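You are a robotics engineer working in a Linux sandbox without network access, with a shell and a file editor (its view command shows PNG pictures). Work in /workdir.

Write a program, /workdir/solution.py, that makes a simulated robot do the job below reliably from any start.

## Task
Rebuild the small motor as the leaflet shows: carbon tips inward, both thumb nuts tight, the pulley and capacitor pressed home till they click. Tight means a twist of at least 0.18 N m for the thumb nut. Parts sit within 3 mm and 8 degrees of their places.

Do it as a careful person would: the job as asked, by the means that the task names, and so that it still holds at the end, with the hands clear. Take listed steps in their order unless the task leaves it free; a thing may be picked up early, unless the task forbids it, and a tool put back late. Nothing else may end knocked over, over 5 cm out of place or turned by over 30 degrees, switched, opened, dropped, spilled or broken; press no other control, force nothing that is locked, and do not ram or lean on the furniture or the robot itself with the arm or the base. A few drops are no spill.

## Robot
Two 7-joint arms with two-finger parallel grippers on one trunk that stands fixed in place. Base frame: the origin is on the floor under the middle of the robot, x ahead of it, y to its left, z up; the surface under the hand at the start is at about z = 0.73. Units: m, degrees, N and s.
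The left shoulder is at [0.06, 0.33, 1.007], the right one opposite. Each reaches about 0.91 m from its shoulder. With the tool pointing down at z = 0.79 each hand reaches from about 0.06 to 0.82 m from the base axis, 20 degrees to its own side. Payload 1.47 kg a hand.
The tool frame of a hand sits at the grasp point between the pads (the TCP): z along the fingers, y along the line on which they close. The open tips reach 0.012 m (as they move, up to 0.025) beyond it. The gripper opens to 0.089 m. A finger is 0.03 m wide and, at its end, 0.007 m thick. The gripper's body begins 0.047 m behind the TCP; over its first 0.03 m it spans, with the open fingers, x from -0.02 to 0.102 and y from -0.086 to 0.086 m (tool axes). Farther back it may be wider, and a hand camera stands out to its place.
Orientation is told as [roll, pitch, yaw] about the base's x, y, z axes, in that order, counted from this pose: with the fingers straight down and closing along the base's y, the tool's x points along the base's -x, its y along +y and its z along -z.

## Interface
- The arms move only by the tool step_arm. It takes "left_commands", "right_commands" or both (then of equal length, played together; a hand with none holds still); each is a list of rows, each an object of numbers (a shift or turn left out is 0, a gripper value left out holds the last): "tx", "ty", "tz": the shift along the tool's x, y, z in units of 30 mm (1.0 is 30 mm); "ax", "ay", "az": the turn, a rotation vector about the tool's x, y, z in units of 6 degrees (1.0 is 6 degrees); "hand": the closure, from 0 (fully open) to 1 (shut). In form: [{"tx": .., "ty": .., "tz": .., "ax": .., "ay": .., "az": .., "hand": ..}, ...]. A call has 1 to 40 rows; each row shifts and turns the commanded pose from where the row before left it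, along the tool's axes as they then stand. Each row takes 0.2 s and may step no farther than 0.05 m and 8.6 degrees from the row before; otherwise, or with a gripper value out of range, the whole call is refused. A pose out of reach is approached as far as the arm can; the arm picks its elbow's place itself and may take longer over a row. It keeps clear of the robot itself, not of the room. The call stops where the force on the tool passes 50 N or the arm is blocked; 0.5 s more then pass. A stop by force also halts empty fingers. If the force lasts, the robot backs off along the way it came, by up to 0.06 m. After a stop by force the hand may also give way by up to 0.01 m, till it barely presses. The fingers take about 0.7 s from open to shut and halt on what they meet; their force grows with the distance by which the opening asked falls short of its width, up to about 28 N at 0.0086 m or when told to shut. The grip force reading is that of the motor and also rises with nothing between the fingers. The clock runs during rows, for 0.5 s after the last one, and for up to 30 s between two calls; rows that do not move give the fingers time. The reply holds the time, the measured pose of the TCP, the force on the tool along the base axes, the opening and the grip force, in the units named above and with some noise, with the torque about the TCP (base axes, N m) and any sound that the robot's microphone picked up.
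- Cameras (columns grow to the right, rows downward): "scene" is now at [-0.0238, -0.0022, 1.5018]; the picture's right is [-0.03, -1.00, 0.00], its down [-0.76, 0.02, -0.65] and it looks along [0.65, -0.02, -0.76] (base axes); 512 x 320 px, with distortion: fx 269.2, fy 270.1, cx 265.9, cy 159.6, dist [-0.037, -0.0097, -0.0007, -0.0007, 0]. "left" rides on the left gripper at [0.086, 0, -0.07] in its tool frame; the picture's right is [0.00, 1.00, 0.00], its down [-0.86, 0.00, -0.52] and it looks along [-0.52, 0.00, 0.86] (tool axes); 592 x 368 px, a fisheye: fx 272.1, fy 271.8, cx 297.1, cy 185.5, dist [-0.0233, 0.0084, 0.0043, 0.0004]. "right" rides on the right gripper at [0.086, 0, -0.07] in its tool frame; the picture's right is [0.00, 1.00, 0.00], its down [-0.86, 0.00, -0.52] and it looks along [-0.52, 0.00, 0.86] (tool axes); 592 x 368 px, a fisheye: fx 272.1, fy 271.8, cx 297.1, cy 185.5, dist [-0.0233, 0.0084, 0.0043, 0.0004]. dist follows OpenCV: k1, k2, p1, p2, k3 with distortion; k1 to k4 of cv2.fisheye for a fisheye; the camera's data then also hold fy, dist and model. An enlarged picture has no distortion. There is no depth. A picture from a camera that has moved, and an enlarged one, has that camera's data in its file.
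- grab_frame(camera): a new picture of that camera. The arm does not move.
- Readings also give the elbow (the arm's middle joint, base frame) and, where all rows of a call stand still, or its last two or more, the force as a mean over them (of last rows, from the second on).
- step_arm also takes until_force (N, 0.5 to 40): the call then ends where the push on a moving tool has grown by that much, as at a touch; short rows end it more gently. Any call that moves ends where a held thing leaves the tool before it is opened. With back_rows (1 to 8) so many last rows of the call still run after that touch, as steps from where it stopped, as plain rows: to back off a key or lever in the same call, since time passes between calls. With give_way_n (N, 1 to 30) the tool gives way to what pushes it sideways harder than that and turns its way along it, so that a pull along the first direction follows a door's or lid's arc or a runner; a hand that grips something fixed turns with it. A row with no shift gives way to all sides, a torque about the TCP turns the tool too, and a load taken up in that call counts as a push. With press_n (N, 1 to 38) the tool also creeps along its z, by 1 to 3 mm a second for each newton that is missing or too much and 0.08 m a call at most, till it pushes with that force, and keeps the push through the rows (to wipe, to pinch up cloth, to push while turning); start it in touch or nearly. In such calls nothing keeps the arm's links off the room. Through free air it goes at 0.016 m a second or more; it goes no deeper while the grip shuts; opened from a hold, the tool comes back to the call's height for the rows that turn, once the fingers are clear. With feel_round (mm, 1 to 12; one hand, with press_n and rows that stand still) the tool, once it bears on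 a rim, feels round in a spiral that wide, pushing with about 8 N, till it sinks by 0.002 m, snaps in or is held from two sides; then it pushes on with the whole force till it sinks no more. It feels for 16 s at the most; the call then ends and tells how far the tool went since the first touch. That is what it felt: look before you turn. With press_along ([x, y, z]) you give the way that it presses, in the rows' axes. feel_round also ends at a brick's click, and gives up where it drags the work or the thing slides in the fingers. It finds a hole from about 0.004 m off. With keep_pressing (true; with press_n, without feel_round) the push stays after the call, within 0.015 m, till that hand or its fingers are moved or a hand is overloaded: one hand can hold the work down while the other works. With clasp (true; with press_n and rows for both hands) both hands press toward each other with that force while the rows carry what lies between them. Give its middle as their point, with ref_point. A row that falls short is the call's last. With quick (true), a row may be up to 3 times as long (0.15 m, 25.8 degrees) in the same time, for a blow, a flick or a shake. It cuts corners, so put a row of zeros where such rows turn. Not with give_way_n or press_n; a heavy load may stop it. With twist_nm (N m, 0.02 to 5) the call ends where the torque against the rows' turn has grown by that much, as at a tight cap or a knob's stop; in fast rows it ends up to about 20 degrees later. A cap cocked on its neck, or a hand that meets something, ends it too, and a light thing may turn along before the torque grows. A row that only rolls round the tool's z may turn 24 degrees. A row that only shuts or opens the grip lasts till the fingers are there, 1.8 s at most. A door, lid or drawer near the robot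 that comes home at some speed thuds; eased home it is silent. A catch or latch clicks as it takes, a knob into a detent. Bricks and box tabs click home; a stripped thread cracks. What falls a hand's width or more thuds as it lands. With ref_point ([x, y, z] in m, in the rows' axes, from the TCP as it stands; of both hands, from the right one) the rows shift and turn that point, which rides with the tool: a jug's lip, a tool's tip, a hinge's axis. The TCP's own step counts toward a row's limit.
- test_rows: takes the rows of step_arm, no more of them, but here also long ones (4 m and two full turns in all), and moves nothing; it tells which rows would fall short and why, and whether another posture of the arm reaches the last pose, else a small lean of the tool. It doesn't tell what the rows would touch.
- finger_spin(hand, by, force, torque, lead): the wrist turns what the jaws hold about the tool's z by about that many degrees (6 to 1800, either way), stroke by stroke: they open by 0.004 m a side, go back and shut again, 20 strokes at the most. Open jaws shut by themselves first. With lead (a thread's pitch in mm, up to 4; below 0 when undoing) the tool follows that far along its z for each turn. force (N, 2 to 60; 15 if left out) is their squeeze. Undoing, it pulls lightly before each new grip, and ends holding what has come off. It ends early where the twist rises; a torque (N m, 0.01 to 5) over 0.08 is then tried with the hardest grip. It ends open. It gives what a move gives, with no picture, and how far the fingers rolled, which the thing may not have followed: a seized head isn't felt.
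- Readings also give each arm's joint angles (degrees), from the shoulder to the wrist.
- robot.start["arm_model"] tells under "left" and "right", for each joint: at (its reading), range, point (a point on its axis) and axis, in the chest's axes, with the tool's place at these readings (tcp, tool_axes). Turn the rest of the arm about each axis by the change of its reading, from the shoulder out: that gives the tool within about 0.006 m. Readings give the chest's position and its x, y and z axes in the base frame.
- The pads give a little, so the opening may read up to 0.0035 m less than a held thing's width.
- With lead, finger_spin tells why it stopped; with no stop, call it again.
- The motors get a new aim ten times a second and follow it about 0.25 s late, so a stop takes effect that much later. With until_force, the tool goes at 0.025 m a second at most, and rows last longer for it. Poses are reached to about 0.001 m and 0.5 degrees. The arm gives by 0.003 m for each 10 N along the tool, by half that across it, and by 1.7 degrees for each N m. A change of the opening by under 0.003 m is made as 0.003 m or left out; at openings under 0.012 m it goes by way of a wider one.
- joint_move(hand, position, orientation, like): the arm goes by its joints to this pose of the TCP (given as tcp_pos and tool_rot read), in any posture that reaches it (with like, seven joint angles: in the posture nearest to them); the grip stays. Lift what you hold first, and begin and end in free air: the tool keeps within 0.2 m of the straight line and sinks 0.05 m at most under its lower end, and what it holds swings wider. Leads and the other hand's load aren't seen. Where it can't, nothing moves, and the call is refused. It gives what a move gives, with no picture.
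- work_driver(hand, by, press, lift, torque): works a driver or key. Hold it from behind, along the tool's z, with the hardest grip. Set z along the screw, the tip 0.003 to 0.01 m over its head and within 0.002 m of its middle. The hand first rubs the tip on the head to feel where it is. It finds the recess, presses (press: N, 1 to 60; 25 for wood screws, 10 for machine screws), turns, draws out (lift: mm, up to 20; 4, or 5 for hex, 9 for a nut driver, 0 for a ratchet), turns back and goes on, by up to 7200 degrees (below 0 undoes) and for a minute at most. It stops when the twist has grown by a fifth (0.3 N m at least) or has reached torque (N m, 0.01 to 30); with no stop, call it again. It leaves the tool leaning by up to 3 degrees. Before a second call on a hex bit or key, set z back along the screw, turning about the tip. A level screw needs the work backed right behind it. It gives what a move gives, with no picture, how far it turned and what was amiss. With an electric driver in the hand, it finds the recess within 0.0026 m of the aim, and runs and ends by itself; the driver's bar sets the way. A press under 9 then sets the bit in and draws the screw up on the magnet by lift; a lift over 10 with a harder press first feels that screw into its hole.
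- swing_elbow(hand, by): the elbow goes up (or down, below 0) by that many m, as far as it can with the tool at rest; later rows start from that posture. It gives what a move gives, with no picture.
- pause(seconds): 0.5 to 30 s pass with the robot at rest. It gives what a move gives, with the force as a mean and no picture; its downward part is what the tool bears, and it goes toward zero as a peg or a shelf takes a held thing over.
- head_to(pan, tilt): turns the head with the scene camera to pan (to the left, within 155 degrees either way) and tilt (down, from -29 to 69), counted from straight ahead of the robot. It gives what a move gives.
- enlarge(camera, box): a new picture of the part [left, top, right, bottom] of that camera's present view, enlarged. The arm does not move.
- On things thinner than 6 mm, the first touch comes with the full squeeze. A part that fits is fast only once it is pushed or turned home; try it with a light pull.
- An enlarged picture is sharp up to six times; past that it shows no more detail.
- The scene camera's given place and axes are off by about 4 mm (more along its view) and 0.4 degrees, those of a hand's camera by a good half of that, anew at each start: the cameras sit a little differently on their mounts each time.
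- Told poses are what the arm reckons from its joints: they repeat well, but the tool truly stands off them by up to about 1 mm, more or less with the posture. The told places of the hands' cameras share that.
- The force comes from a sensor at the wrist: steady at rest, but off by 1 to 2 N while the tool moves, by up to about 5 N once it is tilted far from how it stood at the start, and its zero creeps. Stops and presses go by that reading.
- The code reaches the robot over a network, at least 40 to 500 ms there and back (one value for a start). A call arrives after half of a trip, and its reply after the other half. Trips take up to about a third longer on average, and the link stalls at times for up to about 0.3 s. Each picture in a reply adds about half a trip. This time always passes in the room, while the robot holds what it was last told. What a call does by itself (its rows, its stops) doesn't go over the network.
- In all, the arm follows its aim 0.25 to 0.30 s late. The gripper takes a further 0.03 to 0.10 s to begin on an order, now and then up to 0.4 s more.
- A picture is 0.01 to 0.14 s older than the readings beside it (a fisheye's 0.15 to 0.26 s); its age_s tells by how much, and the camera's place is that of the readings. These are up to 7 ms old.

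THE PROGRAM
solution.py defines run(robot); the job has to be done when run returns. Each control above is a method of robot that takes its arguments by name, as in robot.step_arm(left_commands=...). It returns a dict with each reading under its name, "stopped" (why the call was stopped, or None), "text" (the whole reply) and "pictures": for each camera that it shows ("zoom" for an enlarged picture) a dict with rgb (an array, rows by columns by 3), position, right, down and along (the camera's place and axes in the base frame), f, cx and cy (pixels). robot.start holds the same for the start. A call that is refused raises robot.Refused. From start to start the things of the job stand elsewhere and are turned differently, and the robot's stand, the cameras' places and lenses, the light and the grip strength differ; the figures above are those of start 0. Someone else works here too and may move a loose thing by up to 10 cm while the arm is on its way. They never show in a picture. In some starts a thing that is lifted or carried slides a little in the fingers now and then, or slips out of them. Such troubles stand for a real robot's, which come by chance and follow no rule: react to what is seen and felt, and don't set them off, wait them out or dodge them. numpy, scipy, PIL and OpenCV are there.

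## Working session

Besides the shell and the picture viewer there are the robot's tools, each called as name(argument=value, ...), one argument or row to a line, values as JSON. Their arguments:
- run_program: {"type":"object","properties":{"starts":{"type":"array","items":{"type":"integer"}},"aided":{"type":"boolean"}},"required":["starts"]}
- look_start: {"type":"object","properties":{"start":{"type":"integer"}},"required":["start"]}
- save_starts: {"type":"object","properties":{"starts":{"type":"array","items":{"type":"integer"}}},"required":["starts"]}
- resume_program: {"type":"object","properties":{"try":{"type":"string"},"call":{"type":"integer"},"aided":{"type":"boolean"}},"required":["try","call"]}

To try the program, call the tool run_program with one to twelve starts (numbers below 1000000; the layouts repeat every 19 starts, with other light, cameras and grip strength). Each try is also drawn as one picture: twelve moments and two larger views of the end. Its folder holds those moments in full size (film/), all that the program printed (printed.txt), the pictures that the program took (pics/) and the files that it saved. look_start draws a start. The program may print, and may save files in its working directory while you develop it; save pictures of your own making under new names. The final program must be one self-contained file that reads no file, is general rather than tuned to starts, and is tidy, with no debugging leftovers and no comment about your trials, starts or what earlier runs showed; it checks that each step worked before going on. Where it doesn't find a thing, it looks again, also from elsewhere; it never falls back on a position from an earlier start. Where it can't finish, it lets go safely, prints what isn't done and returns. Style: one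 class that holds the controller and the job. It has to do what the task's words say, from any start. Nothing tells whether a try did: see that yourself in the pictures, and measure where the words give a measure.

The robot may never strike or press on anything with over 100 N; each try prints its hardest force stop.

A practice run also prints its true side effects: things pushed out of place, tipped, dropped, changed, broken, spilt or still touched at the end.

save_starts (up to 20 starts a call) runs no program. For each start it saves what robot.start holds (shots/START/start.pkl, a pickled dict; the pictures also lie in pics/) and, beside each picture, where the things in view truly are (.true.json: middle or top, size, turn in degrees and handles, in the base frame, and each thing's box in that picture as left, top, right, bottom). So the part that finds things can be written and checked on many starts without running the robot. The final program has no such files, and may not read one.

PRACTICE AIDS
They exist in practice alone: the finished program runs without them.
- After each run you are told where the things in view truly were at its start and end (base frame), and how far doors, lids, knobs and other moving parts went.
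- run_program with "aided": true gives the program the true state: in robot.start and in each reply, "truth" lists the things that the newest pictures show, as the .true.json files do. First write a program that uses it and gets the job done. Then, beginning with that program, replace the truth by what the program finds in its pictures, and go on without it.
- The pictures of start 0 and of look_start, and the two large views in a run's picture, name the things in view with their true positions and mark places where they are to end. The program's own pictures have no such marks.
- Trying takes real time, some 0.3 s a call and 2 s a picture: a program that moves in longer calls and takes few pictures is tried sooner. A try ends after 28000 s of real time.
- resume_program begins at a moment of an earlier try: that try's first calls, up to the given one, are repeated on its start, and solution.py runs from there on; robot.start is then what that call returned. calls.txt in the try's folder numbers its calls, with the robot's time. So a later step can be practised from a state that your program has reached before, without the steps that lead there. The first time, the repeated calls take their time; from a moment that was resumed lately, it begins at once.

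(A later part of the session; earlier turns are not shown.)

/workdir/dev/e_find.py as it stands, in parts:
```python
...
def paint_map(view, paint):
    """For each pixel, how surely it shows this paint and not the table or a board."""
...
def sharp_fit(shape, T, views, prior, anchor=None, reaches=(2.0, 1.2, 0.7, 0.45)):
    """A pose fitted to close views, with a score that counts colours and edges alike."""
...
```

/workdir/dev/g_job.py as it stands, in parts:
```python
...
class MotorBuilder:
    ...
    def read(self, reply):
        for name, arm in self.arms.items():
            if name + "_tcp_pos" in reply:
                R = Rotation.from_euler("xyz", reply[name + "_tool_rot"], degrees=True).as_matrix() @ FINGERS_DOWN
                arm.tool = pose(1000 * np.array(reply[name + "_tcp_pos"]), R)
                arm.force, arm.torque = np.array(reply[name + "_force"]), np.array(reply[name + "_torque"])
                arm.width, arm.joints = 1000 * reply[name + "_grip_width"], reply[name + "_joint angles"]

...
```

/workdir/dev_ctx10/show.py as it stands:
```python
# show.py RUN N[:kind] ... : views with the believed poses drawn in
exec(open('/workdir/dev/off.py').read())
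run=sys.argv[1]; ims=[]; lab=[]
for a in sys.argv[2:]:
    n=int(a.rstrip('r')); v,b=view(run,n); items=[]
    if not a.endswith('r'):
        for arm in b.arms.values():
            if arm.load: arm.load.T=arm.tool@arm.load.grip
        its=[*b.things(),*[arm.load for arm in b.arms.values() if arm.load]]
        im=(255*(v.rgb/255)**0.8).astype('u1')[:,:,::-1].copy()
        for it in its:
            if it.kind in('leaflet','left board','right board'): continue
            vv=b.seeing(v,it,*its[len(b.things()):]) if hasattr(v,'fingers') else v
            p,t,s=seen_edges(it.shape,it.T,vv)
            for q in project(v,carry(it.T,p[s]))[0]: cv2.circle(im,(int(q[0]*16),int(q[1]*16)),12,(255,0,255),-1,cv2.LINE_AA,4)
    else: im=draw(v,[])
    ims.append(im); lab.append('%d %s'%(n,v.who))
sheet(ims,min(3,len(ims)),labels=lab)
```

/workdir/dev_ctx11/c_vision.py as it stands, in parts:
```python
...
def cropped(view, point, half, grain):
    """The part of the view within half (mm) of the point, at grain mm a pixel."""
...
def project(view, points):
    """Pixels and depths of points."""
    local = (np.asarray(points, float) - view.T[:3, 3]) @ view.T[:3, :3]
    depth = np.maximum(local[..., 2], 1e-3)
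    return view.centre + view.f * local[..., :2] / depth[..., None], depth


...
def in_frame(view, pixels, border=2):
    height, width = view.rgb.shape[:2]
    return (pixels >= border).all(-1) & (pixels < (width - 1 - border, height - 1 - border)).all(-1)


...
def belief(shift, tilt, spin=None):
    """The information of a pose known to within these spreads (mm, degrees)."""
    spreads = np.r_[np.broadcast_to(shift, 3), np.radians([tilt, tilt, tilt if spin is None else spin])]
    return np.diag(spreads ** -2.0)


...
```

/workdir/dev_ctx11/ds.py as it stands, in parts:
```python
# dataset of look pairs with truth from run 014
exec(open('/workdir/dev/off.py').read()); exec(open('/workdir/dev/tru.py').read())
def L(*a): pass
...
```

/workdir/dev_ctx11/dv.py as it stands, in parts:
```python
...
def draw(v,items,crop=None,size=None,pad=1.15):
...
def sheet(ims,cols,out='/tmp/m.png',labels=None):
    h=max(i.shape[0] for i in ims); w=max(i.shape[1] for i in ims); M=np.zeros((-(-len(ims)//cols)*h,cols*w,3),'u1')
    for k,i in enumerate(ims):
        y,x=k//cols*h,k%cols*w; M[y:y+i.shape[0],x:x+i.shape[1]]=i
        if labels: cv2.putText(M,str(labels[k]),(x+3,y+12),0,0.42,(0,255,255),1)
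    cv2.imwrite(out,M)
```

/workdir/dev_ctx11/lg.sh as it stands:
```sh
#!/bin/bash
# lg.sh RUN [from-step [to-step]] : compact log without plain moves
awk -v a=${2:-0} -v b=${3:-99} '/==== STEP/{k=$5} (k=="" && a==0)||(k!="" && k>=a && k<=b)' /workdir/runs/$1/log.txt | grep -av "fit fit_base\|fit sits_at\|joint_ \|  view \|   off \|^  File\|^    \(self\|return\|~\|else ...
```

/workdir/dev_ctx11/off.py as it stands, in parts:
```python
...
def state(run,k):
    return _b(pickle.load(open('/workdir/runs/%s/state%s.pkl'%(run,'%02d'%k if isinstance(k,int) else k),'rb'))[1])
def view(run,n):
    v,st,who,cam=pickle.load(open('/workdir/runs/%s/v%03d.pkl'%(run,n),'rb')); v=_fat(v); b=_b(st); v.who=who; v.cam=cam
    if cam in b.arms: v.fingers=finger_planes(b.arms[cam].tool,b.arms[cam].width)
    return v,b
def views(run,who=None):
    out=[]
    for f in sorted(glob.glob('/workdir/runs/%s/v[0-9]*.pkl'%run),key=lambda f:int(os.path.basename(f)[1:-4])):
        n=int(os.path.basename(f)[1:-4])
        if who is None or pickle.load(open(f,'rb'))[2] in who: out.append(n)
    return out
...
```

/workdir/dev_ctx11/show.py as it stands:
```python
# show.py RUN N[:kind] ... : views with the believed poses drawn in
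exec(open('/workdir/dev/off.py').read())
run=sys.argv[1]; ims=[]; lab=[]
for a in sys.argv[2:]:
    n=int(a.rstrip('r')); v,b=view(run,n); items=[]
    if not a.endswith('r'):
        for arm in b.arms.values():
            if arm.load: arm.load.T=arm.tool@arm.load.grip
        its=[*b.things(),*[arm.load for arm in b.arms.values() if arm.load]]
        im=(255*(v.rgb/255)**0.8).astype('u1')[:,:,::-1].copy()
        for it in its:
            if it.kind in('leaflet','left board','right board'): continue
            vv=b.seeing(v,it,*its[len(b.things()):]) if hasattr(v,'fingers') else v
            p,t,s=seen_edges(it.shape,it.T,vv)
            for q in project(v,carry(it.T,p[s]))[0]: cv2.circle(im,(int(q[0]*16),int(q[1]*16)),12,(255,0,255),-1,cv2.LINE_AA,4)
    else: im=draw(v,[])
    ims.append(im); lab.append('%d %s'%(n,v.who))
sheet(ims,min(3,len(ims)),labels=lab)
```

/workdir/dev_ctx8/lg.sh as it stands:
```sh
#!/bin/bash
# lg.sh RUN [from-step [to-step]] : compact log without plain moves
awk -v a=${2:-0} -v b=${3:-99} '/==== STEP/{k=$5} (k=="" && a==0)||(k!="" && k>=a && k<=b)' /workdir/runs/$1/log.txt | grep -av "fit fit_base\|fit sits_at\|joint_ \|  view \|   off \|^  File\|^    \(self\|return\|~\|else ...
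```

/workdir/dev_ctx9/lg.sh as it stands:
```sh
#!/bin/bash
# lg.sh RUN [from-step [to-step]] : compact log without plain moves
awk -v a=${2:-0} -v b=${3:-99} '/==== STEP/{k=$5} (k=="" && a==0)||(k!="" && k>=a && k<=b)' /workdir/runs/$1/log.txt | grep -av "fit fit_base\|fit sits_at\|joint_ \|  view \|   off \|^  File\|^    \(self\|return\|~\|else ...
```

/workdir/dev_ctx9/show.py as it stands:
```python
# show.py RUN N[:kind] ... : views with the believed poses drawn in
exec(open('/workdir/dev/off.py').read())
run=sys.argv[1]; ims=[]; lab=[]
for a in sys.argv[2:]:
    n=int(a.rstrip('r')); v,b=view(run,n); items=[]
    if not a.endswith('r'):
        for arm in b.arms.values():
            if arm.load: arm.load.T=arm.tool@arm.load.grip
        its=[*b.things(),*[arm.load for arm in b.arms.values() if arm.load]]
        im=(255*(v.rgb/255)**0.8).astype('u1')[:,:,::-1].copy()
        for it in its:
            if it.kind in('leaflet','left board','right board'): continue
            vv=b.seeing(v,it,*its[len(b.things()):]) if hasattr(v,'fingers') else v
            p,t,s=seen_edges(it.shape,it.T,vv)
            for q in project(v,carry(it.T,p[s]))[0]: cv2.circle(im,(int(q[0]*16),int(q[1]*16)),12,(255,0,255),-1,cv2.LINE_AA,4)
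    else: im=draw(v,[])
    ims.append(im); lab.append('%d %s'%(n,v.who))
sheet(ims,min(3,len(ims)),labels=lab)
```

run_program(
  starts=[1001,1044,1011,1039,1055,1012,1036,1037],
  aided=true,
)

```text
start 1001: the program ran to its end; ended at 1276 s after 452 calls; force stops 0; side effects: none; picture: runs/035_start1001/film.png
truly, at the start (base frame, m): ball bearing middle [0.635, 0.187, 0.743], turned -177.0 degrees; ball bearing middle [0.52, -0.22, 0.746], turned -90.0 degrees; brush plate middle [0.54, 0.27, 0.751], turned -90.0 degrees; brush holder middle [0.473, 0.064, 0.738], turned 124.0 degrees; brush holder middle [0.459, 0.245, 0.747], turned 12.0 degrees; spacer sleeve middle [0.595, 0.086, 0.754], turned 6.0 degrees; spacer sleeve middle [0.46, 0.144, 0.754], turned -43.0 degrees; spacer sleeve middle [0.602, -0.235, 0.754], turned -176.0 degrees; spacer sleeve middle [0.527, -0.161, 0.736], turned -8.0 degrees; small stator middle [0.722, 0.248, 0.762], turned 103.0 degrees; wound rotor middle [0.692, -0.454, 0.8], turned -7.0 degrees; cooling fan middle [0.68, -0.385, 0.748], turned -90.0 degrees; bearing bracket middle [0.61, -0.316, 0.753], turned 96.0 degrees; washer middle [0.543, -0.285, 0.748], turned -90.0 degrees; washer middle [0.543, -0.335, 0.748], turned -90.0 degrees; thumb nut middle [0.478, -0.321, 0.747], turned 108.0 degrees
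truly, at the end (base frame, m): ball bearing middle [0.605, -0.05, 0.748], turned 116.0 degrees; ball bearing middle [0.52, -0.22, 0.746], turned -90.0 degrees; brush plate middle [0.605, -0.05, 0.764], turned -90.0 degrees; brush holder middle [0.578, -0.05, 0.773], turned 90.0 degrees; brush holder middle [0.632, -0.05, 0.773], turned -90.0 degrees; spacer sleeve middle [0.605, -0.01, 0.78], turned 4.0 degrees; spacer sleeve middle [0.605, -0.09, 0.78], turned -58.0 degrees; spacer sleeve middle [0.605, -0.01, 0.834], turned -126.0 degrees; spacer sleeve middle [0.604, -0.09, 0.834], turned -7.0 degrees; small stator middle [0.605, -0.05, 0.807], turned 90.0 degrees; wound rotor middle [0.604, -0.05, 0.815], turned 41.0 degrees; cooling fan middle [0.68, -0.385, 0.748], turned -90.0 degrees; bearing bracket middle [0.61, -0.316, 0.753], turned 96.0 degrees; washer middle [0.543, -0.285, 0.748], turned -90.0 degrees; washer middle [0.543, -0.335, 0.748], turned -90.0 degrees; thumb nut middle [0.478, -0.321, 0.747], turned 108.0 degrees
[232] the sleeve does not lie as it did
[248] joint_move was refused: it found no way there; nothing moved
[270] the fan is not where it was
[279] the fan is not where it was
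[290] the fan is not where it was
[304] the fan is not where it was
[313] the fan is not where it was
[326] the fan is not where it was
[341] the fan is not where it was
[361] the fan does not lie as it did
[380] the fan is not where it was
[401] no way shows to take the fan
[428] the fan does not lie as it did
[438] the fan is not where it was
[451] the fan is not where it was
Not done, because the fan is not where it was. Still to fit: fan, bracket, washer, washer, bearing, nut, nut, capacitor, pulley.
built 10 t 1276.4 calls 452 cpu 493

start 1044: the program ran to its end; ended at 1464 s after 460 calls; force stops 0; side effects: none; picture: runs/035_start1044/film.png
truly, at the start (base frame, m): ball bearing middle [0.726, 0.388, 0.743], turned -13.0 degrees; ball bearing middle [0.582, -0.043, 0.743], turned 148.0 degrees; brush plate middle [0.64, 0.47, 0.751], turned -90.0 degrees; brush holder middle [0.63, 0.254, 0.738], turned -154.0 degrees; brush holder middle [0.749, 0.491, 0.747], turned 28.0 degrees; spacer sleeve middle [0.676, 0.263, 0.745], turned 69.0 degrees; spacer sleeve middle [0.582, 0.358, 0.754], turned -46.0 degrees; spacer sleeve middle [0.676, -0.036, 0.754], turned -81.0 degrees; spacer sleeve middle [0.673, 0.026, 0.736], turned -173.0 degrees; small stator middle [0.848, 0.504, 0.759], turned -171.0 degrees; wound rotor middle [0.761, -0.025, 0.809], turned 76.0 degrees; cooling fan middle [0.795, -0.184, 0.748], turned -81.0 degrees; bearing bracket middle [0.695, -0.141, 0.751], turned -102.0 degrees; washer middle [0.644, -0.107, 0.748], turned -81.0 degrees; washer middle [0.652, -0.156, 0.748], turned -81.0 degrees; thumb nut middle [0.599, -0.114, 0.747], turned -81.0 degrees
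truly, at the end (base frame, m): ball bearing middle [0.705, 0.15, 0.861], turned -30.0 degrees; ball bearing middle [0.705, 0.15, 0.748], turned -163.0 degrees; brush plate middle [0.705, 0.149, 0.764], turned -90.0 degrees; brush holder middle [0.732, 0.149, 0.773], turned -90.0 degrees; brush holder middle [0.677, 0.149, 0.773], turned 90.0 degrees; spacer sleeve middle [0.705, 0.19, 0.834], turned 129.0 degrees; spacer sleeve middle [0.705, 0.19, 0.78], turned -75.0 degrees; spacer sleeve middle [0.705, 0.11, 0.78], turned -96.0 degrees; spacer sleeve middle [0.705, 0.111, 0.834], turned -37.0 degrees; small stator middle [0.705, 0.15, 0.807], turned 90.0 degrees; wound rotor middle [0.705, 0.15, 0.815], turned 90.0 degrees; cooling fan middle [0.705, 0.15, 0.839], turned -16.0 degrees; bearing bracket middle [0.705, 0.15, 0.855], turned -90.0 degrees; washer middle [0.705, 0.19, 0.858], turned -81.0 degrees; washer middle [0.705, 0.11, 0.858], turned -68.0 degrees; thumb nut middle [0.705, 0.19, 0.867], turned -125.0 degrees
built 19 t 1463.6 calls 460 cpu 191

start 1011: the program ran to its end; ended at 1476 s after 481 calls; force stops 0; side effects: none; picture: runs/035_start1011/film.png
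truly, at the start (base frame, m): ball bearing middle [0.42, 0.143, 0.743], turned -95.0 degrees; ball bearing middle [0.518, -0.209, 0.743], turned 121.0 degrees; brush plate middle [0.49, 0.27, 0.751], turned -90.0 degrees; brush holder middle [0.55, 0.127, 0.747], turned 32.0 degrees; brush holder middle [0.379, 0.062, 0.738], turned -175.0 degrees; spacer sleeve middle [0.476, 0.082, 0.754], turned -17.0 degrees; spacer sleeve middle [0.568, 0.315, 0.754], turned -32.0 degrees; spacer sleeve middle [0.554, -0.256, 0.754], turned 69.0 degrees; spacer sleeve middle [0.386, -0.186, 0.745], turned -161.0 degrees; small stator middle [0.655, 0.322, 0.762], turned -137.0 degrees; wound rotor middle [0.684, -0.284, 0.809], turned -30.0 degrees; cooling fan middle [0.639, -0.382, 0.748], turned -91.0 degrees; bearing bracket middle [0.56, -0.345, 0.753], turned -91.0 degrees; washer middle [0.504, -0.279, 0.748], turned -91.0 degrees; washer middle [0.503, -0.329, 0.748], turned -91.0 degrees; thumb nut middle [0.436, -0.243, 0.747], turned -142.0 degrees
truly, at the end (base frame, m): ball bearing middle [0.555, -0.05, 0.748], turned -164.0 degrees; ball bearing middle [0.555, -0.05, 0.861], turned 149.0 degrees; brush plate middle [0.555, -0.05, 0.764], turned -90.0 degrees; brush holder middle [0.527, -0.049, 0.773], turned 90.0 degrees; brush holder middle [0.582, -0.049, 0.773], turned -90.0 degrees; spacer sleeve middle [0.555, -0.009, 0.78], turned -100.0 degrees; spacer sleeve middle [0.555, -0.01, 0.834], turned -109.0 degrees; spacer sleeve middle [0.554, -0.09, 0.78], turned 53.0 degrees; spacer sleeve middle [0.555, -0.09, 0.834], turned 151.0 degrees; small stator middle [0.555, -0.05, 0.807], turned 90.0 degrees; wound rotor middle [0.555, -0.05, 0.815],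 turned -1.0 degrees; cooling fan middle [0.555, -0.05, 0.839], turned -35.0 degrees; bearing bracket middle [0.555, -0.05, 0.855], turned 90.0 degrees; washer middle [0.555, -0.09, 0.858], turned 75.0 degrees; washer middle [0.555, -0.01, 0.858], turned 70.0 degrees; thumb nut middle [0.555, -0.09, 0.867], turned -153.0 degrees
[335] the right hand was stopped: stopped in row 4 (right hand): the held thing left the tool; the commanded pose is now the measured one
[456] the right hand was stopped: stopped in row 15 (right hand): the held thing left the tool; the commanded pose is now the measured one
built 19 t 1476.1 calls 481 cpu 240

start 1039: the program ran to its end; ended at 2395 s after 675 calls; force stops 0; side effects: mo pulley on the floor; picture: runs/035_start1039/film.png
truly, at the start (base frame, m): ball bearing middle [0.635, 0.187, 0.743], turned -177.0 degrees; ball bearing middle [0.52, -0.22, 0.746], turned -90.0 degrees; brush plate middle [0.54, 0.27, 0.751], turned -90.0 degrees; brush holder middle [0.473, 0.064, 0.738], turned 124.0 degrees; brush holder middle [0.459, 0.245, 0.747], turned 12.0 degrees; spacer sleeve middle [0.595, 0.086, 0.754], turned 6.0 degrees; spacer sleeve middle [0.46, 0.144, 0.754], turned -43.0 degrees; spacer sleeve middle [0.602, -0.235, 0.754], turned -176.0 degrees; spacer sleeve middle [0.527, -0.161, 0.736], turned -8.0 degrees; small stator middle [0.722, 0.248, 0.762], turned 103.0 degrees; wound rotor middle [0.692, -0.454, 0.8], turned -7.0 degrees; cooling fan middle [0.68, -0.385, 0.748], turned -90.0 degrees; bearing bracket middle [0.61, -0.316, 0.753], turned 96.0 degrees; washer middle [0.543, -0.285, 0.748], turned -90.0 degrees; washer middle [0.543, -0.335, 0.748], turned -90.0 degrees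; thumb nut middle [0.478, -0.321, 0.747], turned 108.0 degrees
truly, at the end (base frame, m): ball bearing middle [0.605, -0.05, 0.861], turned -180.0 degrees; ball bearing middle [0.605, -0.05, 0.748], turned -30.0 degrees; brush plate middle [0.605, -0.051, 0.764], turned -90.0 degrees; brush holder middle [0.578, -0.051, 0.773], turned 90.0 degrees; brush holder middle [0.631, -0.05, 0.773], turned -90.0 degrees; spacer sleeve middle [0.605, -0.01, 0.834], turned -53.0 degrees; spacer sleeve middle [0.605, -0.09, 0.78], turned -70.0 degrees; spacer sleeve middle [0.604, -0.01, 0.78], turned -177.0 degrees; spacer sleeve middle [0.605, -0.09, 0.834], turned 22.0 degrees; small stator middle [0.605, -0.05, 0.807], turned 90.0 degrees; wound rotor middle [0.605, -0.05, 0.815], turned 24.0 degrees; cooling fan middle [0.605, -0.05, 0.839], turned -15.0 degrees; bearing bracket middle [0.605, -0.05, 0.855], turned -91.0 degrees; washer middle [0.605, -0.01, 0.858], turned 62.0 degrees; washer middle [0.604, -0.09, 0.858], turned -89.0 degrees; thumb nut middle [0.605, -0.01, 0.867], turned 109.0 degrees
[248] joint_move was refused: it found no way there; nothing moved
[445] the right hand was stopped: stopped in row 11 (right hand): the held thing left the tool; the commanded pose is now the measured one
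[453] the pulley is not where it was
[464] the pulley is not where it was
[473] the pulley is not where it was
[479] the pulley is not where it was
[506] no pulley is to be seen
[513] the pulley is not where it was
[541] no pulley is to be seen
[547] the pulley is not where it was
[574] no pulley is to be seen
[581] the pulley is not where it was
[608] no pulley is to be seen
[616] the pulley is not where it was
[652] no pulley is to be seen
[658] the pulley is not where it was
[673] the pulley is not where it was
Not done, because the pulley is not where it was. Still to fit: pulley.
built 18 t 2394.7 calls 675 cpu 608

start 1055: the program ran to its end; ended at 1324 s after 472 calls; force stops 0; side effects: none; picture: runs/035_start1055/film.png
truly, at the start (base frame, m): ball bearing middle [0.407, 0.254, 0.734], turned 28.0 degrees; ball bearing middle [0.423, -0.034, 0.743], turned 147.0 degrees; brush plate middle [0.485, 0.495, 0.751], turned -90.0 degrees; brush holder middle [0.387, 0.45, 0.742], turned -123.0 degrees; brush holder middle [0.41, 0.403, 0.747], turned 162.0 degrees; spacer sleeve middle [0.553, 0.537, 0.754], turned -165.0 degrees; spacer sleeve middle [0.53, 0.415, 0.754], turned 2.0 degrees; spacer sleeve middle [0.513, -0.026, 0.754], turned 83.0 degrees; spacer sleeve middle [0.412, 0.036, 0.745], turned 26.0 degrees; small stator middle [0.665, 0.535, 0.762], turned -10.0 degrees; wound rotor middle [0.657, -0.073, 0.809], turned -90.0 degrees; cooling fan middle [0.614, -0.211, 0.748], turned -93.0 degrees; bearing bracket middle [0.536, -0.171, 0.753], turned -93.0 degrees; washer middle [0.483, -0.103, 0.748], turned -93.0 degrees; washer middle [0.48, -0.153, 0.748], turned -93.0 degrees; thumb nut middle [0.437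, -0.1, 0.747], turned -93.0 degrees
truly, at the end (base frame, m): ball bearing middle [0.555, 0.15, 0.861], turned 31.0 degrees; ball bearing middle [0.555, 0.15, 0.748], turned -136.0 degrees; brush plate middle [0.556, 0.149, 0.764], turned -90.0 degrees; brush holder middle [0.582, 0.149, 0.773], turned -90.0 degrees; brush holder middle [0.529, 0.149, 0.773], turned 90.0 degrees; spacer sleeve middle [0.555, 0.19, 0.78], turned 169.0 degrees; spacer sleeve middle [0.555, 0.11, 0.834], turned -89.0 degrees; spacer sleeve middle [0.555, 0.109, 0.78], turned 107.0 degrees; spacer sleeve middle [0.556, 0.19, 0.834], turned -38.0 degrees; small stator middle [0.555, 0.15, 0.807], turned -90.0 degrees; wound rotor middle [0.555, 0.15, 0.815], turned -70.0 degrees; cooling fan middle [0.555, 0.15, 0.839], turned -45.0 degrees; bearing bracket middle [0.555, 0.15, 0.855], turned -90.0 degrees; washer middle [0.555, 0.11, 0.858], turned -93.0 degrees; washer middle [0.555, 0.19, 0.858], turned -66.0 degrees; thumb nut middle [0.555, 0.19, 0.867], turned -121.0 degrees
[373] the nut is not where it was
built 19 t 1323.8 calls 472 cpu 254

start 1012: the program ran to its end; ended at 1685 s after 498 calls; force stops 0; side effects: none; picture: runs/035_start1012/film.png
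truly, at the start (base frame, m): ball bearing middle [0.578, 0.243, 0.745], turned 132.0 degrees; ball bearing middle [0.638, -0.134, 0.743], turned -175.0 degrees; brush plate middle [0.628, 0.393, 0.751], turned -94.0 degrees; brush holder middle [0.546, 0.386, 0.747], turned 142.0 degrees; brush holder middle [0.659, 0.204, 0.747], turned 25.0 degrees; spacer sleeve middle [0.566, 0.313, 0.754], turned -178.0 degrees; spacer sleeve middle [0.707, 0.211, 0.754], turned -135.0 degrees; spacer sleeve middle [0.562, -0.288, 0.754], turned 156.0 degrees; spacer sleeve middle [0.601, -0.09, 0.754], turned 126.0 degrees; small stator middle [0.781, 0.446, 0.762], turned 77.0 degrees; wound rotor middle [0.836, -0.203, 0.8], turned -120.0 degrees; cooling fan middle [0.765, -0.288, 0.748], turned -94.0 degrees; bearing bracket middle [0.688, -0.248, 0.753], turned -94.0 degrees; washer middle [0.635, -0.18, 0.748], turned -94.0 degrees; washer middle [0.632, -0.23, 0.748], turned -94.0 degrees; thumb nut middle [0.698, -0.108, 0.747], turned 35.0 degrees
truly, at the end (base frame, m): ball bearing middle [0.705, 0.05, 0.861], turned 106.0 degrees; ball bearing middle [0.704, 0.05, 0.748], turned -140.0 degrees; brush plate middle [0.704, 0.05, 0.764], turned -90.0 degrees; brush holder middle [0.677, 0.05, 0.773], turned 90.0 degrees; brush holder middle [0.731, 0.05, 0.773], turned -90.0 degrees; spacer sleeve middle [0.704, 0.09, 0.834], turned 168.0 degrees; spacer sleeve middle [0.704, 0.01, 0.78], turned -145.0 degrees; spacer sleeve middle [0.705, 0.011, 0.834], turned -144.0 degrees; spacer sleeve middle [0.705, 0.09, 0.78], turned 153.0 degrees; small stator middle [0.705, 0.05, 0.807], turned -90.0 degrees; wound rotor middle [0.704, 0.05, 0.815], turned -105.0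 degrees; cooling fan middle [0.704, 0.05, 0.839], turned -91.0 degrees; bearing bracket middle [0.705, 0.05, 0.855], turned -90.0 degrees; washer middle [0.705, 0.01, 0.858], turned 21.0 degrees; washer middle [0.705, 0.09, 0.858], turned 23.0 degrees; thumb nut middle [0.705, 0.01, 0.867], turned -39.0 degrees
built 19 t 1684.3 calls 498 cpu 259

start 1036: the program ran to its end; ended at 1224 s after 430 calls; force stops 0; side effects: none; picture: runs/035_start1036/film.png
truly, at the start (base frame, m): ball bearing middle [0.407, 0.254, 0.734], turned 28.0 degrees; ball bearing middle [0.423, -0.034, 0.743], turned 147.0 degrees; brush plate middle [0.485, 0.496, 0.751], turned -90.0 degrees; brush holder middle [0.387, 0.45, 0.742], turned -123.0 degrees; brush holder middle [0.41, 0.403, 0.747], turned 162.0 degrees; spacer sleeve middle [0.552, 0.537, 0.754], turned -165.0 degrees; spacer sleeve middle [0.53, 0.415, 0.754], turned 2.0 degrees; spacer sleeve middle [0.513, -0.025, 0.754], turned 83.0 degrees; spacer sleeve middle [0.412, 0.036, 0.745], turned 26.0 degrees; small stator middle [0.664, 0.535, 0.762], turned -10.0 degrees; wound rotor middle [0.657, -0.073, 0.809], turned -90.0 degrees; cooling fan middle [0.614, -0.211, 0.748], turned -93.0 degrees; bearing bracket middle [0.537, -0.171, 0.753], turned -93.0 degrees; washer middle [0.483, -0.103, 0.748], turned -93.0 degrees; washer middle [0.48, -0.153, 0.748], turned -93.0 degrees; thumb nut middle [0.437, -0.1, 0.747], turned -93.0 degrees
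truly, at the end (base frame, m): ball bearing middle [0.555, 0.15, 0.861], turned 25.0 degrees; ball bearing middle [0.555, 0.15, 0.748], turned -83.0 degrees; brush plate middle [0.556, 0.149, 0.764], turned -90.0 degrees; brush holder middle [0.583, 0.149, 0.773], turned -90.0 degrees; brush holder middle [0.529, 0.15, 0.773], turned 90.0 degrees; spacer sleeve middle [0.555, 0.11, 0.78], turned 164.0 degrees; spacer sleeve middle [0.556, 0.11, 0.834], turned -93.0 degrees; spacer sleeve middle [0.555, 0.19, 0.78], turned 97.0 degrees; spacer sleeve middle [0.555, 0.19, 0.834], turned 30.0 degrees; small stator middle [0.555, 0.15, 0.807], turned -90.0 degrees; wound rotor middle [0.554, 0.15, 0.815], turned -67.0 degrees; cooling fan middle [0.554, 0.15, 0.839], turned -60.0 degrees; bearing bracket middle [0.555, 0.149, 0.855], turned -90.0 degrees; washer middle [0.556, 0.11, 0.858], turned -123.0 degrees; washer middle [0.555, 0.189, 0.858], turned -111.0 degrees; thumb nut middle [0.555, 0.19, 0.867], turned -131.0 degrees
built 19 t 1224.1 calls 430 cpu 244

start 1037: the program ran to its end; ended at 1438 s after 503 calls; force stops 0; side effects: none; picture: runs/035_start1037/film.png
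truly, at the start (base frame, m): ball bearing middle [0.399, 0.301, 0.741], turned -146.0 degrees; ball bearing middle [0.47, -0.17, 0.746], turned -90.0 degrees; brush plate middle [0.49, 0.32, 0.751], turned -90.0 degrees; brush holder middle [0.491, 0.174, 0.747], turned -114.0 degrees; brush holder middle [0.461, 0.108, 0.738], turned 128.0 degrees; spacer sleeve middle [0.446, 0.241, 0.754], turned -150.0 degrees; spacer sleeve middle [0.376, 0.239, 0.745], turned -134.0 degrees; spacer sleeve middle [0.499, -0.346, 0.754], turned 99.0 degrees; spacer sleeve middle [0.484, -0.112, 0.745], turned -106.0 degrees; small stator middle [0.626, 0.285, 0.762], turned -60.0 degrees; wound rotor middle [0.704, -0.19, 0.8], turned 14.0 degrees; cooling fan middle [0.63, -0.335, 0.748], turned -90.0 degrees; bearing bracket middle [0.514, -0.26, 0.755], turned -90.0 degrees; washer middle [0.492, -0.235, 0.748], turned -92.0 degrees; washer middle [0.493, -0.285, 0.748], turned -90.0 degrees; thumb nut middle [0.516, -0.157, 0.747], turned -16.0 degrees
truly, at the end (base frame, m): ball bearing middle [0.555, 0.0, 0.861], turned -103.0 degrees; ball bearing middle [0.555, 0.0, 0.748], turned -45.0 degrees; brush plate middle [0.555, -0.001, 0.764], turned -90.0 degrees; brush holder middle [0.582, -0.001, 0.773], turned -90.0 degrees; brush holder middle [0.528, 0.0, 0.773], turned 90.0 degrees; spacer sleeve middle [0.555, -0.04, 0.78], turned 146.0 degrees; spacer sleeve middle [0.554, -0.04, 0.834], turned 120.0 degrees; spacer sleeve middle [0.555, 0.04, 0.834], turned -171.0 degrees; spacer sleeve middle [0.555, 0.04, 0.78], turned -78.0 degrees; small stator middle [0.554, 0.0, 0.807], turned -90.0 degrees; wound rotor middle [0.555, 0.0, 0.815], turned 19.0 degrees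; cooling fan middle [0.555, -0.001, 0.839], turned -30.0 degrees; bearing bracket middle [0.555, 0.0, 0.855], turned 90.0 degrees; washer middle [0.554, -0.04, 0.858], turned 52.0 degrees; washer middle [0.555, 0.04, 0.858], turned 50.0 degrees; thumb nut middle [0.555, 0.04, 0.867], turned -58.0 degrees
[104] the holder does not lie as it did
[315] the washer is not where it was
[440] the left hand was stopped: stopped in row 3 (left hand): the held thing left the tool; the commanded pose is now the measured one
built 19 t 1437.5 calls 503 cpu 262
```

```bash
cd /workdir; W=200 dev/lg.sh 035_start1001 10 10 | head -70; grep -a "PARTS" runs/035_start1001/log.txt | head -1 | cut -c1-900; python dev/show.py 035_start1001 270 279 290 304 361 428 && echo ok
```

```text
[266 608] ==== STEP 10 fan call 266 
[270 623] locate sc0.74 sup0.39
[270 623] !!!! SETBACK the fan is not where it was
[270 623] ==== STEP 10 fan call 270 recover
[277 629] PARTS 7s washer 0.97 [543 -285 748] up1.0; washer 0.59 [464 -291 742] up1.0; fan 0.57 [682 -297 760] up-0.7;
[279 640] locate sc0.55 sup0.49
[279 640] !!!! SETBACK the fan is not where it was
[283 652] SITS False 1 ERR[-74.9 333.7 92. ] tilt 0.1/0
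[283 652] locate sc0.79 sup0.51
[283 652] PARTS 1s
[283 652] PARTS 2s
[286 668] SITS False 1 ERR[-75. 336.1 91.9] tilt 0.1/0
[286 668] locate sc0.66 sup0.37
[286 668] PARTS 0s
[286 668] PARTS 3s
[288 679] PARTS 3s fan 0.73 [467 -267 766] up0.1;
[288 679] ==== STEP 10 fan call 288 
[290 687] locate sc0.49 sup0.28
[290 687] !!!! SETBACK the fan is not where it was
[290 687] ==== STEP 10 fan call 290 recover
[297 695] PARTS 8s washer 0.97 [543 -285 748] up1.0; washer 0.63 [542 -334 749] up1.0;
[299 710] SITS False 1 ERR[-75.9 334.3 91.5] tilt 0.1/0
[299 710] locate sc0.74 sup0.56
[299 710] PARTS 3s
[299 710] PARTS 2s
[302 732] SITS False 1 ERR[-74.3 335.8 91.9] tilt 0.1/0
[302 732] locate sc0.65 sup0.36
[302 732] PARTS 3s
[302 732] PARTS 1s fan 0.84 [611 -65 863] up0.3;
[302 732] ==== STEP 10 fan call 302 
[304 744] locate sc0.51 sup0.55
[304 744] !!!! SETBACK the fan is not where it was
[304 744] ==== STEP 10 fan call 304 recover
[311 754] PARTS 8s washer 0.97 [543 -285 748] up1.0; washer 0.63 [466 -264 740] up1.0; fan 0.51 [445 -381 764] up-0.6;
[313 766] locate sc0.73 sup0.52
[313 766] !!!! SETBACK the fan is not where it was
[316 780] SITS False 1 ERR[-75.6 334.6 91.5] tilt 0.1/0
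[316 780] locate sc0.74 sup0.47
[316 780] PARTS 4s
[316 780] PARTS 2s
[319 803] SITS False 1 ERR[-74.3 336.1 91.9] tilt 0.1/0
[319 803] locate sc0.53 sup0.25
[319 803] PARTS 3s
[319 803] PARTS 2s
[321 816] PARTS 4s
[323 823] PARTS 1s fan 0.71 [787 22 756] up-0.1;
[323 823] ==== STEP 10 fan call 323 
[326 834] locate sc0.63 sup0.55
[326 834] !!!! SETBACK the fan is not where it was
[326 834] ==== STEP 10 fan call 326 recover
[333 843] PARTS 7s washer 0.97 [543 -285 748] up1.0; washer 0.63 [542 -334 749] up1.0;
[335 856] SITS False 1 ERR[-74.6 333.5 92.3] tilt 0.2/0
[335 856] locate sc0.83 sup0.47
[335 856] PARTS 0s
[335 856] PARTS 1s
[338 873] SITS False 1 ERR[-74.7 336.1 91.9] tilt 0.0/0
[338 873] locate sc0.79 sup0.54
[338 873] PARTS 1s
[338 873] PARTS 1s fan 0.80 [577 -66 862] up0.1;
[338 873] ==== STEP 10 fan call 338 
[341 893] locate sc0.54 sup0.52
[341 893] !!!! SETBACK the fan is not where it was
[341 893] ==== STEP 10 fan call 341 recover
[348 903] PARTS 7s washer 0.97 [543 -285 748] up1.0; washer 0.63 [542 -334 749] up1.0;
[350 916] SITS False 1 ERR[-74.8 333.4 92.3] tilt 0.2/0
[350 916] locate sc0.90 sup0.53
[350 916] PARTS 0s
[350 916] PARTS 1s
[353 932] SITS False 1 ERR[-74.8 336.2 91.8] tilt 0.1/0
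[353 932] locate sc0.83 sup0.57
[37 96] PARTS 79s sleeve 1.16 [460 145 754] up1.0; sleeve 1.15 [ 602 -235  754] up1.0; plate 1.12 [540 271 752] up1.0; bearing 1.06 [ 520 -219  747] up1.0; nut 1.04 [ 465 -209  747] up1.0; sleeve 1.03 [595  87 754] up1.0; nut 1.00 [ 478 -321  747] up1.0; sleeve 0.99 [ 527 -160  736] up-0.0; washer 0.96 [ 543 -284  749] up1.0; capacitor 0.96 [679 393 743] up0.0; bracket 0.94 [ 611 -316  750] up1.0; bearing 0.91 [635 188 743] up1.0; rotor 0.90 [ 692 -454  800] up1.0; holder 0.90 [459 246 747] up1.0; stator 0.90 [721 249 763] up1.0; holder 0.85 [473  65 738] up1.0; pulley 0.84 [ 445 -422  745] up0.0; fan 0.72 [ 707 -397  760] up0.8; washer 0.61 [ 465 -296  741] up1.0;
ok
```

```bash
cd /workdir; awk '/==== STEP 18/{k=1} k' runs/035_start1039/log.txt | sed -n 1,50p | sed 's/  */ /g' | cut -c1-250
```

```text
[435 1404] ==== STEP 18 pulley call 435 
[435 1404] plan pulley 4.6 right w 30 [17. 0. 24.] yaw-38 lean-14 roll0 c2.4 l0.0 | yaw-120 lean75 roll-0 c2.0 l0.0 
[435 1404] plan pulley 4.6 right w 30 [17. 0. 24.] yaw-38 lean-14 roll0 c2.4 l0.0 | yaw-120 lean75 roll-0 c2.0 l0.0 
[436 1411] step_a l 24 [ 336.8 582.3 1003.6] F [-0.1 0.2 0.1] M [-0.01 -0.03 -0.02] w28.5 
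[436 1411] off [ 6.8 2.3 -6.4] [-0. 0.6 -0.2]
[437 1414] joint_ l 0 {'position': [0.33, 0.58, 1.01], 'orientation': [0.0, 0.0, -137.21317503692035], 'like': [-42.78682496307965, -20.899783465467515, 0.0, 129.89119367773444, 0.0, 71.00858978773309, 0.0]} [ 329.9 579.9 1009.7] F [-0.5 0.3 -0.2] M 
[438 1420] step_a r 26 [ 656.3 -433.5 931.2] F [0.2 0.2 1.3] M [-0.13 0.01 -0.02] w33.8 
[439 1420] view right [ 75. 130. 188. 243.] inspect
[439 1420] note pulley sc1.04 [ 447.2 -419.5 748.2] z[-0.68 0.01 0.73] 
[439 1420] plan pulley 3.2 right w 30 [-7. 0. 28.] yaw-181 lean-2 roll0 c1.5 l0.0 | yaw-240 lean-45 roll0 c1.4 l0.0 
[440 1429] step_a r 26 [ 439. -419.3 801.7] F [-0.6 -0.4 0.8] M [ 0.04 -0.07 -0.03] w39.1 
[441 1429] view right [239. 128. 356. 244.] close_up
[441 1429] note pulley sc1.04 [ 442.6 -420.3 743.2] z[-0.7 0.01 0.71] 
[441 1429] plan pulley 2.2 right w 30 [-14. 0. 27.] yaw-181 lean-1 roll0 c0.1 l0.0 | yaw-255 lean-45 roll0 c1.5 l0.0 
[442 1431] step_a r 2 [ 441.2 -420.3 802. ] F [-0.2 -0.5 0.5] M [ 0.07 -0.01 -0.03] w39.1 
[442 1431] off [ 0.4 -0. 0.4] [-0.3 -0.2 -0.2]
[443 1434] step_a r 9 {'until_force': 6} [ 440.3 -420.3 764.8] F [-0.3 -0.4 0.9] M [ 0.05 -0.03 -0.03] w39.1 
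[444 1436] step_a r 1 [ 440.4 -420.3 764.9] F [-0.4 -0.1 1. ] M [ 0. -0.04 -0.03] w28.1 
[445 1439] step_a r 28 [ 457.1 -315.2 937.4] F [-0.3 -0.5 1.2] M [ 0.04 -0.06 -0.05] w20.5 heard: thud stopped in row 11 (right hand): the held thing left the tool; the commanded pose is now the measured one
[445 1439] off [ -39. -247.5 16.4] [-21.8 -31.9 46.5]
[445 1439] !!!! SETBACK the right hand was stopped: stopped in row 11 (right hand): the held thing left the tool; the commanded pose is now the measured one
[445 1439] ==== STEP 18 pulley call 445 recover
[446 1442] step_a r 10 [ 329.6 -580.1 1010. ] F [-0.5 -0.3 0.4] M [ 0.04 -0.06 -0.03] w20.5 heard: thud, thud, thud
[447 1442] view scene [107. 97. 283. 207.] recover
[448 1442] view scene [191. 97. 367. 207.] recover
[449 1442] view scene [276. 97. 452. 207.] recover
[449 1442] PARTS 3s pulley 0.61 [661 84 754] up0.1;
[450 1453] step_a l 22 [546.8 -95.9 931.7] F [-0.2 0.2 -0.1] M [-0.01 -0.04 -0.02] w28.5 
[451 1453] view left [ 69. 127. 187. 245.] inspect
[451 1453] locate sc0.79 sup0.72
[451 1453] note pulley sc0.79 [659.4 76.3 753.5] z[-0. 0.84 0.54] 
[451 1453] ==== STEP 18 pulley call 451 
[451 1453] plan pulley 1.3 left w 30 [ 9. 0. 28.] yaw-90 lean-27 roll0 c1.0 l0.0 | yaw-240 lean30 roll0 c0.3 l0.0 
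[451 1453] plan pulley 1.3 left w 30 [ 9. 0. 28.] yaw-90 lean-27 roll0 c1.0 l0.0 | yaw-240 lean30 roll0 c0.3 l0.0 
[452 1463] step_a l 28 [448. 49.9 932.3] F [-0.4 0.4 0.1] M [-0.08 -0.01 -0.04] w28.5 
[453 1463] view left [409. 130. 522. 243.] inspect
[453 1463] locate sc0.58 sup0.47
[453 1463] !!!! SETBACK the pulley is not where it was
[453 1463] ==== STEP 18 pulley call 453 recover
[454 1473] step_a l 27 [ 330.2 580.2 1009.6] F [-0.2 0. 0.1] M [ 0.02 -0.03 -0.02] w28.5 
[455 1475] joint_ l 0 {'position': [0.33, 0.58, 1.01], 'orientation': [0.0, 0.0, -137.21317503692035], 'like': [-42.78682496307965, -20.899783465467515, 0.0, 129.89119367773444, 0.0, 71.00858978773309, 0.0]} [ 329.7 580.2 1009.9] F [0.1 0.4 0.1] M [-
[456 1475] view scene [107. 97. 283. 207.] recover
[457 1475] view scene [191. 97. 367. 207.] recover
[458 1475] view scene [276. 97. 452. 207.] recover
[458 1475] PARTS 4s pulley 0.56 [552 85 754] up0.0;
[459 1486] step_a l 21 [425.3 -86.9 931.6] F [-0.5 0.3 0.2] M [-0.01 -0.06 -0.02] w28.5 [-55 -14 105 131 0 18 28]
[460 1489] step_a l 11 [ 534.3 99.7 1004.1] F [-0.1 0.2 0.4] M [-0.02 -0.03 -0.03] w28.5 [-96 -22 112 98 21 74 -14]
[461 1492] joint_ l 0 {'position': [0.5346800810706508, 0.10030685614521068, 1.0038407300410312], 'orientation': [0.0, 0.0, 154.18283673851352], 'like': [25.817163261486474, 10.075299815033304, 0.0, 97.83672919299289, 0.0, 72.0879709919738, 0.0]} [ 5
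[462 1495] joint_ l 0 {'position': [0.4257176567805121, -0.08677799547223143, 0.986560321784124], 'orientation': [0.0, 31.000000000000007, 153.5265761055342], 'like': [55.01917515631727, -0.4239617115608141, 0.0, 125.60070995901444, 0.0, 26.997375839
[463 1497] step_a l 4 [426.4 -86.1 931.2] F [0. 0.4 0.5] M [-0.01 0.02 -0.04] w28.5 
```

View /tmp/m.png

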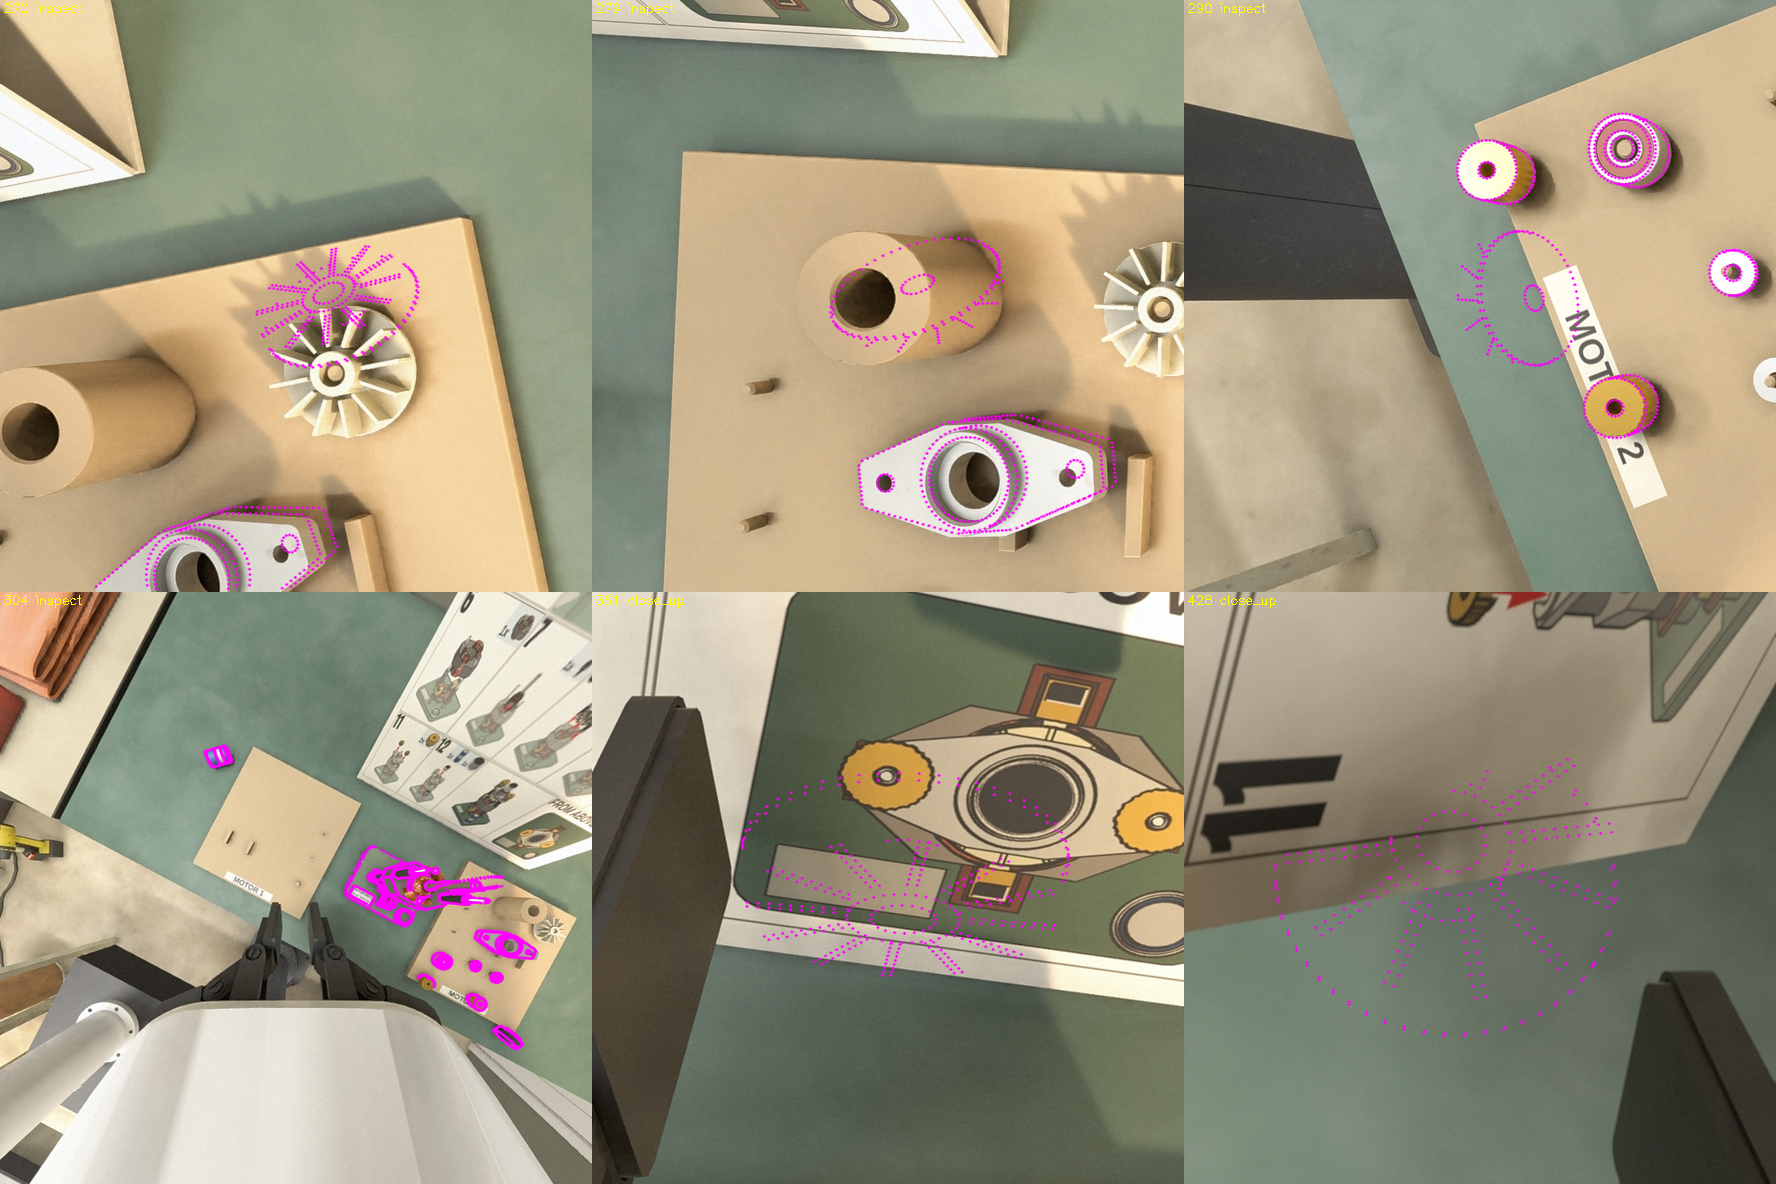

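```bash
cd /workdir; cat > /tmp/a.py <<'E'
exec(open('/workdir/dev/off.py').read())
ims=[];lab=[]
run='035_start1039'
for n,m in ((439,441),(441,445)):
    v,b=view(run,n)
    p=[p for p in view(run,441)[1].loose if p.kind=='pulley'][0]
    f=sharp_fit(p.shape,p.T,[v],belief(6,5))
    ims.append(draw(v,[(p.shape,f.T)],0,592,2.2)); lab.append('1039 %d'%n)
run='035_start1001'
for n in views(run,('prepare','recover'))[1:13]:
    v,b=view(run,n); v.T=v.told@state(run,1).head_mount
    if in_frame(v,project(v,np.array([680,-385,748.]))[0],30) and len(ims)<6:
        c=cropped(v,np.array([680,-385,748.]),90,0.305)
        ims.append(np.clip(c.rgb,0,255).astype('u1')[:,:,::-1].copy()); lab.append('1001 %d'%n)
        ims.append(np.repeat((255*paint_map(c,'cream')).astype('u1')[...,None],3,2)); lab.append('cream')
        t=c.cache['tones'][250:340,250:340].reshape(-1,3); print(n,np.percentile(t,[10,50,90],axis=0).round(2),v.tint)
sheet(ims,3,labels=lab)
E
python /tmp/a.py | grep -v "fit "; grep -ah "left the tool" -B1 runs/03[2-5]*/log.txt | grep -a "step_a" | sed 's/  */ /g' | cut -c1-150
```

```text
36 [[ 0.09 -0.1  -0.08]
 [ 0.2  -0.01  0.3 ]
 [ 0.25  0.12  0.61]] [-0.08036566 -0.28709126  4.9008904 ]
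37 [[ 0.09 -0.11 -0.04]
 [ 0.2  -0.02  0.29]
 [ 0.26  0.12  0.6 ]] [-0.08383131 -0.28536844  4.899549  ]
[436 1333] step_a l 1 [703.5 168.4 766.8] F [ 0.3 -0.2 1. ] M [0.04 0.03 0.01] w24.3 
[437 1337] step_a l 32 [648.5 177. 938.8] F [ 0.4 -0.7 0.6] M [0.11 0.02 0. ] w14.4 heard: thud stopped in row 16 (left hand): the held thing left the
[248 882] step_a r 10 [ 748. -264.1 931.8] F [ 0.1 0.1 -0.2] M [-0.02 0.03 -0.05] w15.8 stopped in row 10 (left hand): the held thing left the tool; t
[163 482] step_a r 31 [ 538.7 -523.4 898.4] F [-0.3 0.3 0.9] M [0.04 0.04 0.01] w5.1 stopped in row 4 (right hand): the held thing left the tool; the 
[291 743] step_a r 1 [ 556.1 -310.1 780.4] F [-0.8 0.1 1.1] M [-0.01 -0.05 0. ] w40.0 
[292 745] step_a r 32 [ 562.4 -278.1 944.1] F [-0.4 0. 0.5] M [ 0.01 -0.04 -0.01] w29.7 heard: thud stopped in row 7 (right hand): the held thing left
[334 837] step_a r 1 [ 508.9 -211.5 766.3] F [ 0.6 -0.1 -0.5] M [0.01 0.07 0.01] w29.2 
[335 839] step_a r 13 [ 509.1 -211.8 910.2] F [ 0.7 0.2 -1. ] M [-0.01 0.1 0.01] w18.4 stopped in row 4 (right hand): the held thing left the tool; th
[455 1415] step_a r 1 [ 495.1 -459.1 761.5] F [ 0. -0.4 -0.4] M [ 0.02 -0.02 0.01] w27.6 
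[456 1419] step_a r 27 [ 519.8 -260. 934.5] F [-0.1 -0.3 -1.3] M [ 0.03 -0.04 0.02] w20.0 heard: thud stopped in row 15 (right hand): the held thing l
[440 1268] step_a l 9 [495.9 -60.9 806.6] F [ 1.2 -0.6 -1.3] M [ 0.08 -0.13 0.09] w28.5 heard: pop stopped in row 3 (left hand): the held thing left t
[444 1436] step_a r 1 [ 440.4 -420.3 764.9] F [-0.4 -0.1 1. ] M [ 0. -0.04 -0.03] w28.1 
[445 1439] step_a r 28 [ 457.1 -315.2 937.4] F [-0.3 -0.5 1.2] M [ 0.04 -0.06 -0.05] w20.5 heard: thud stopped in row 11 (right hand): the held thing 
```

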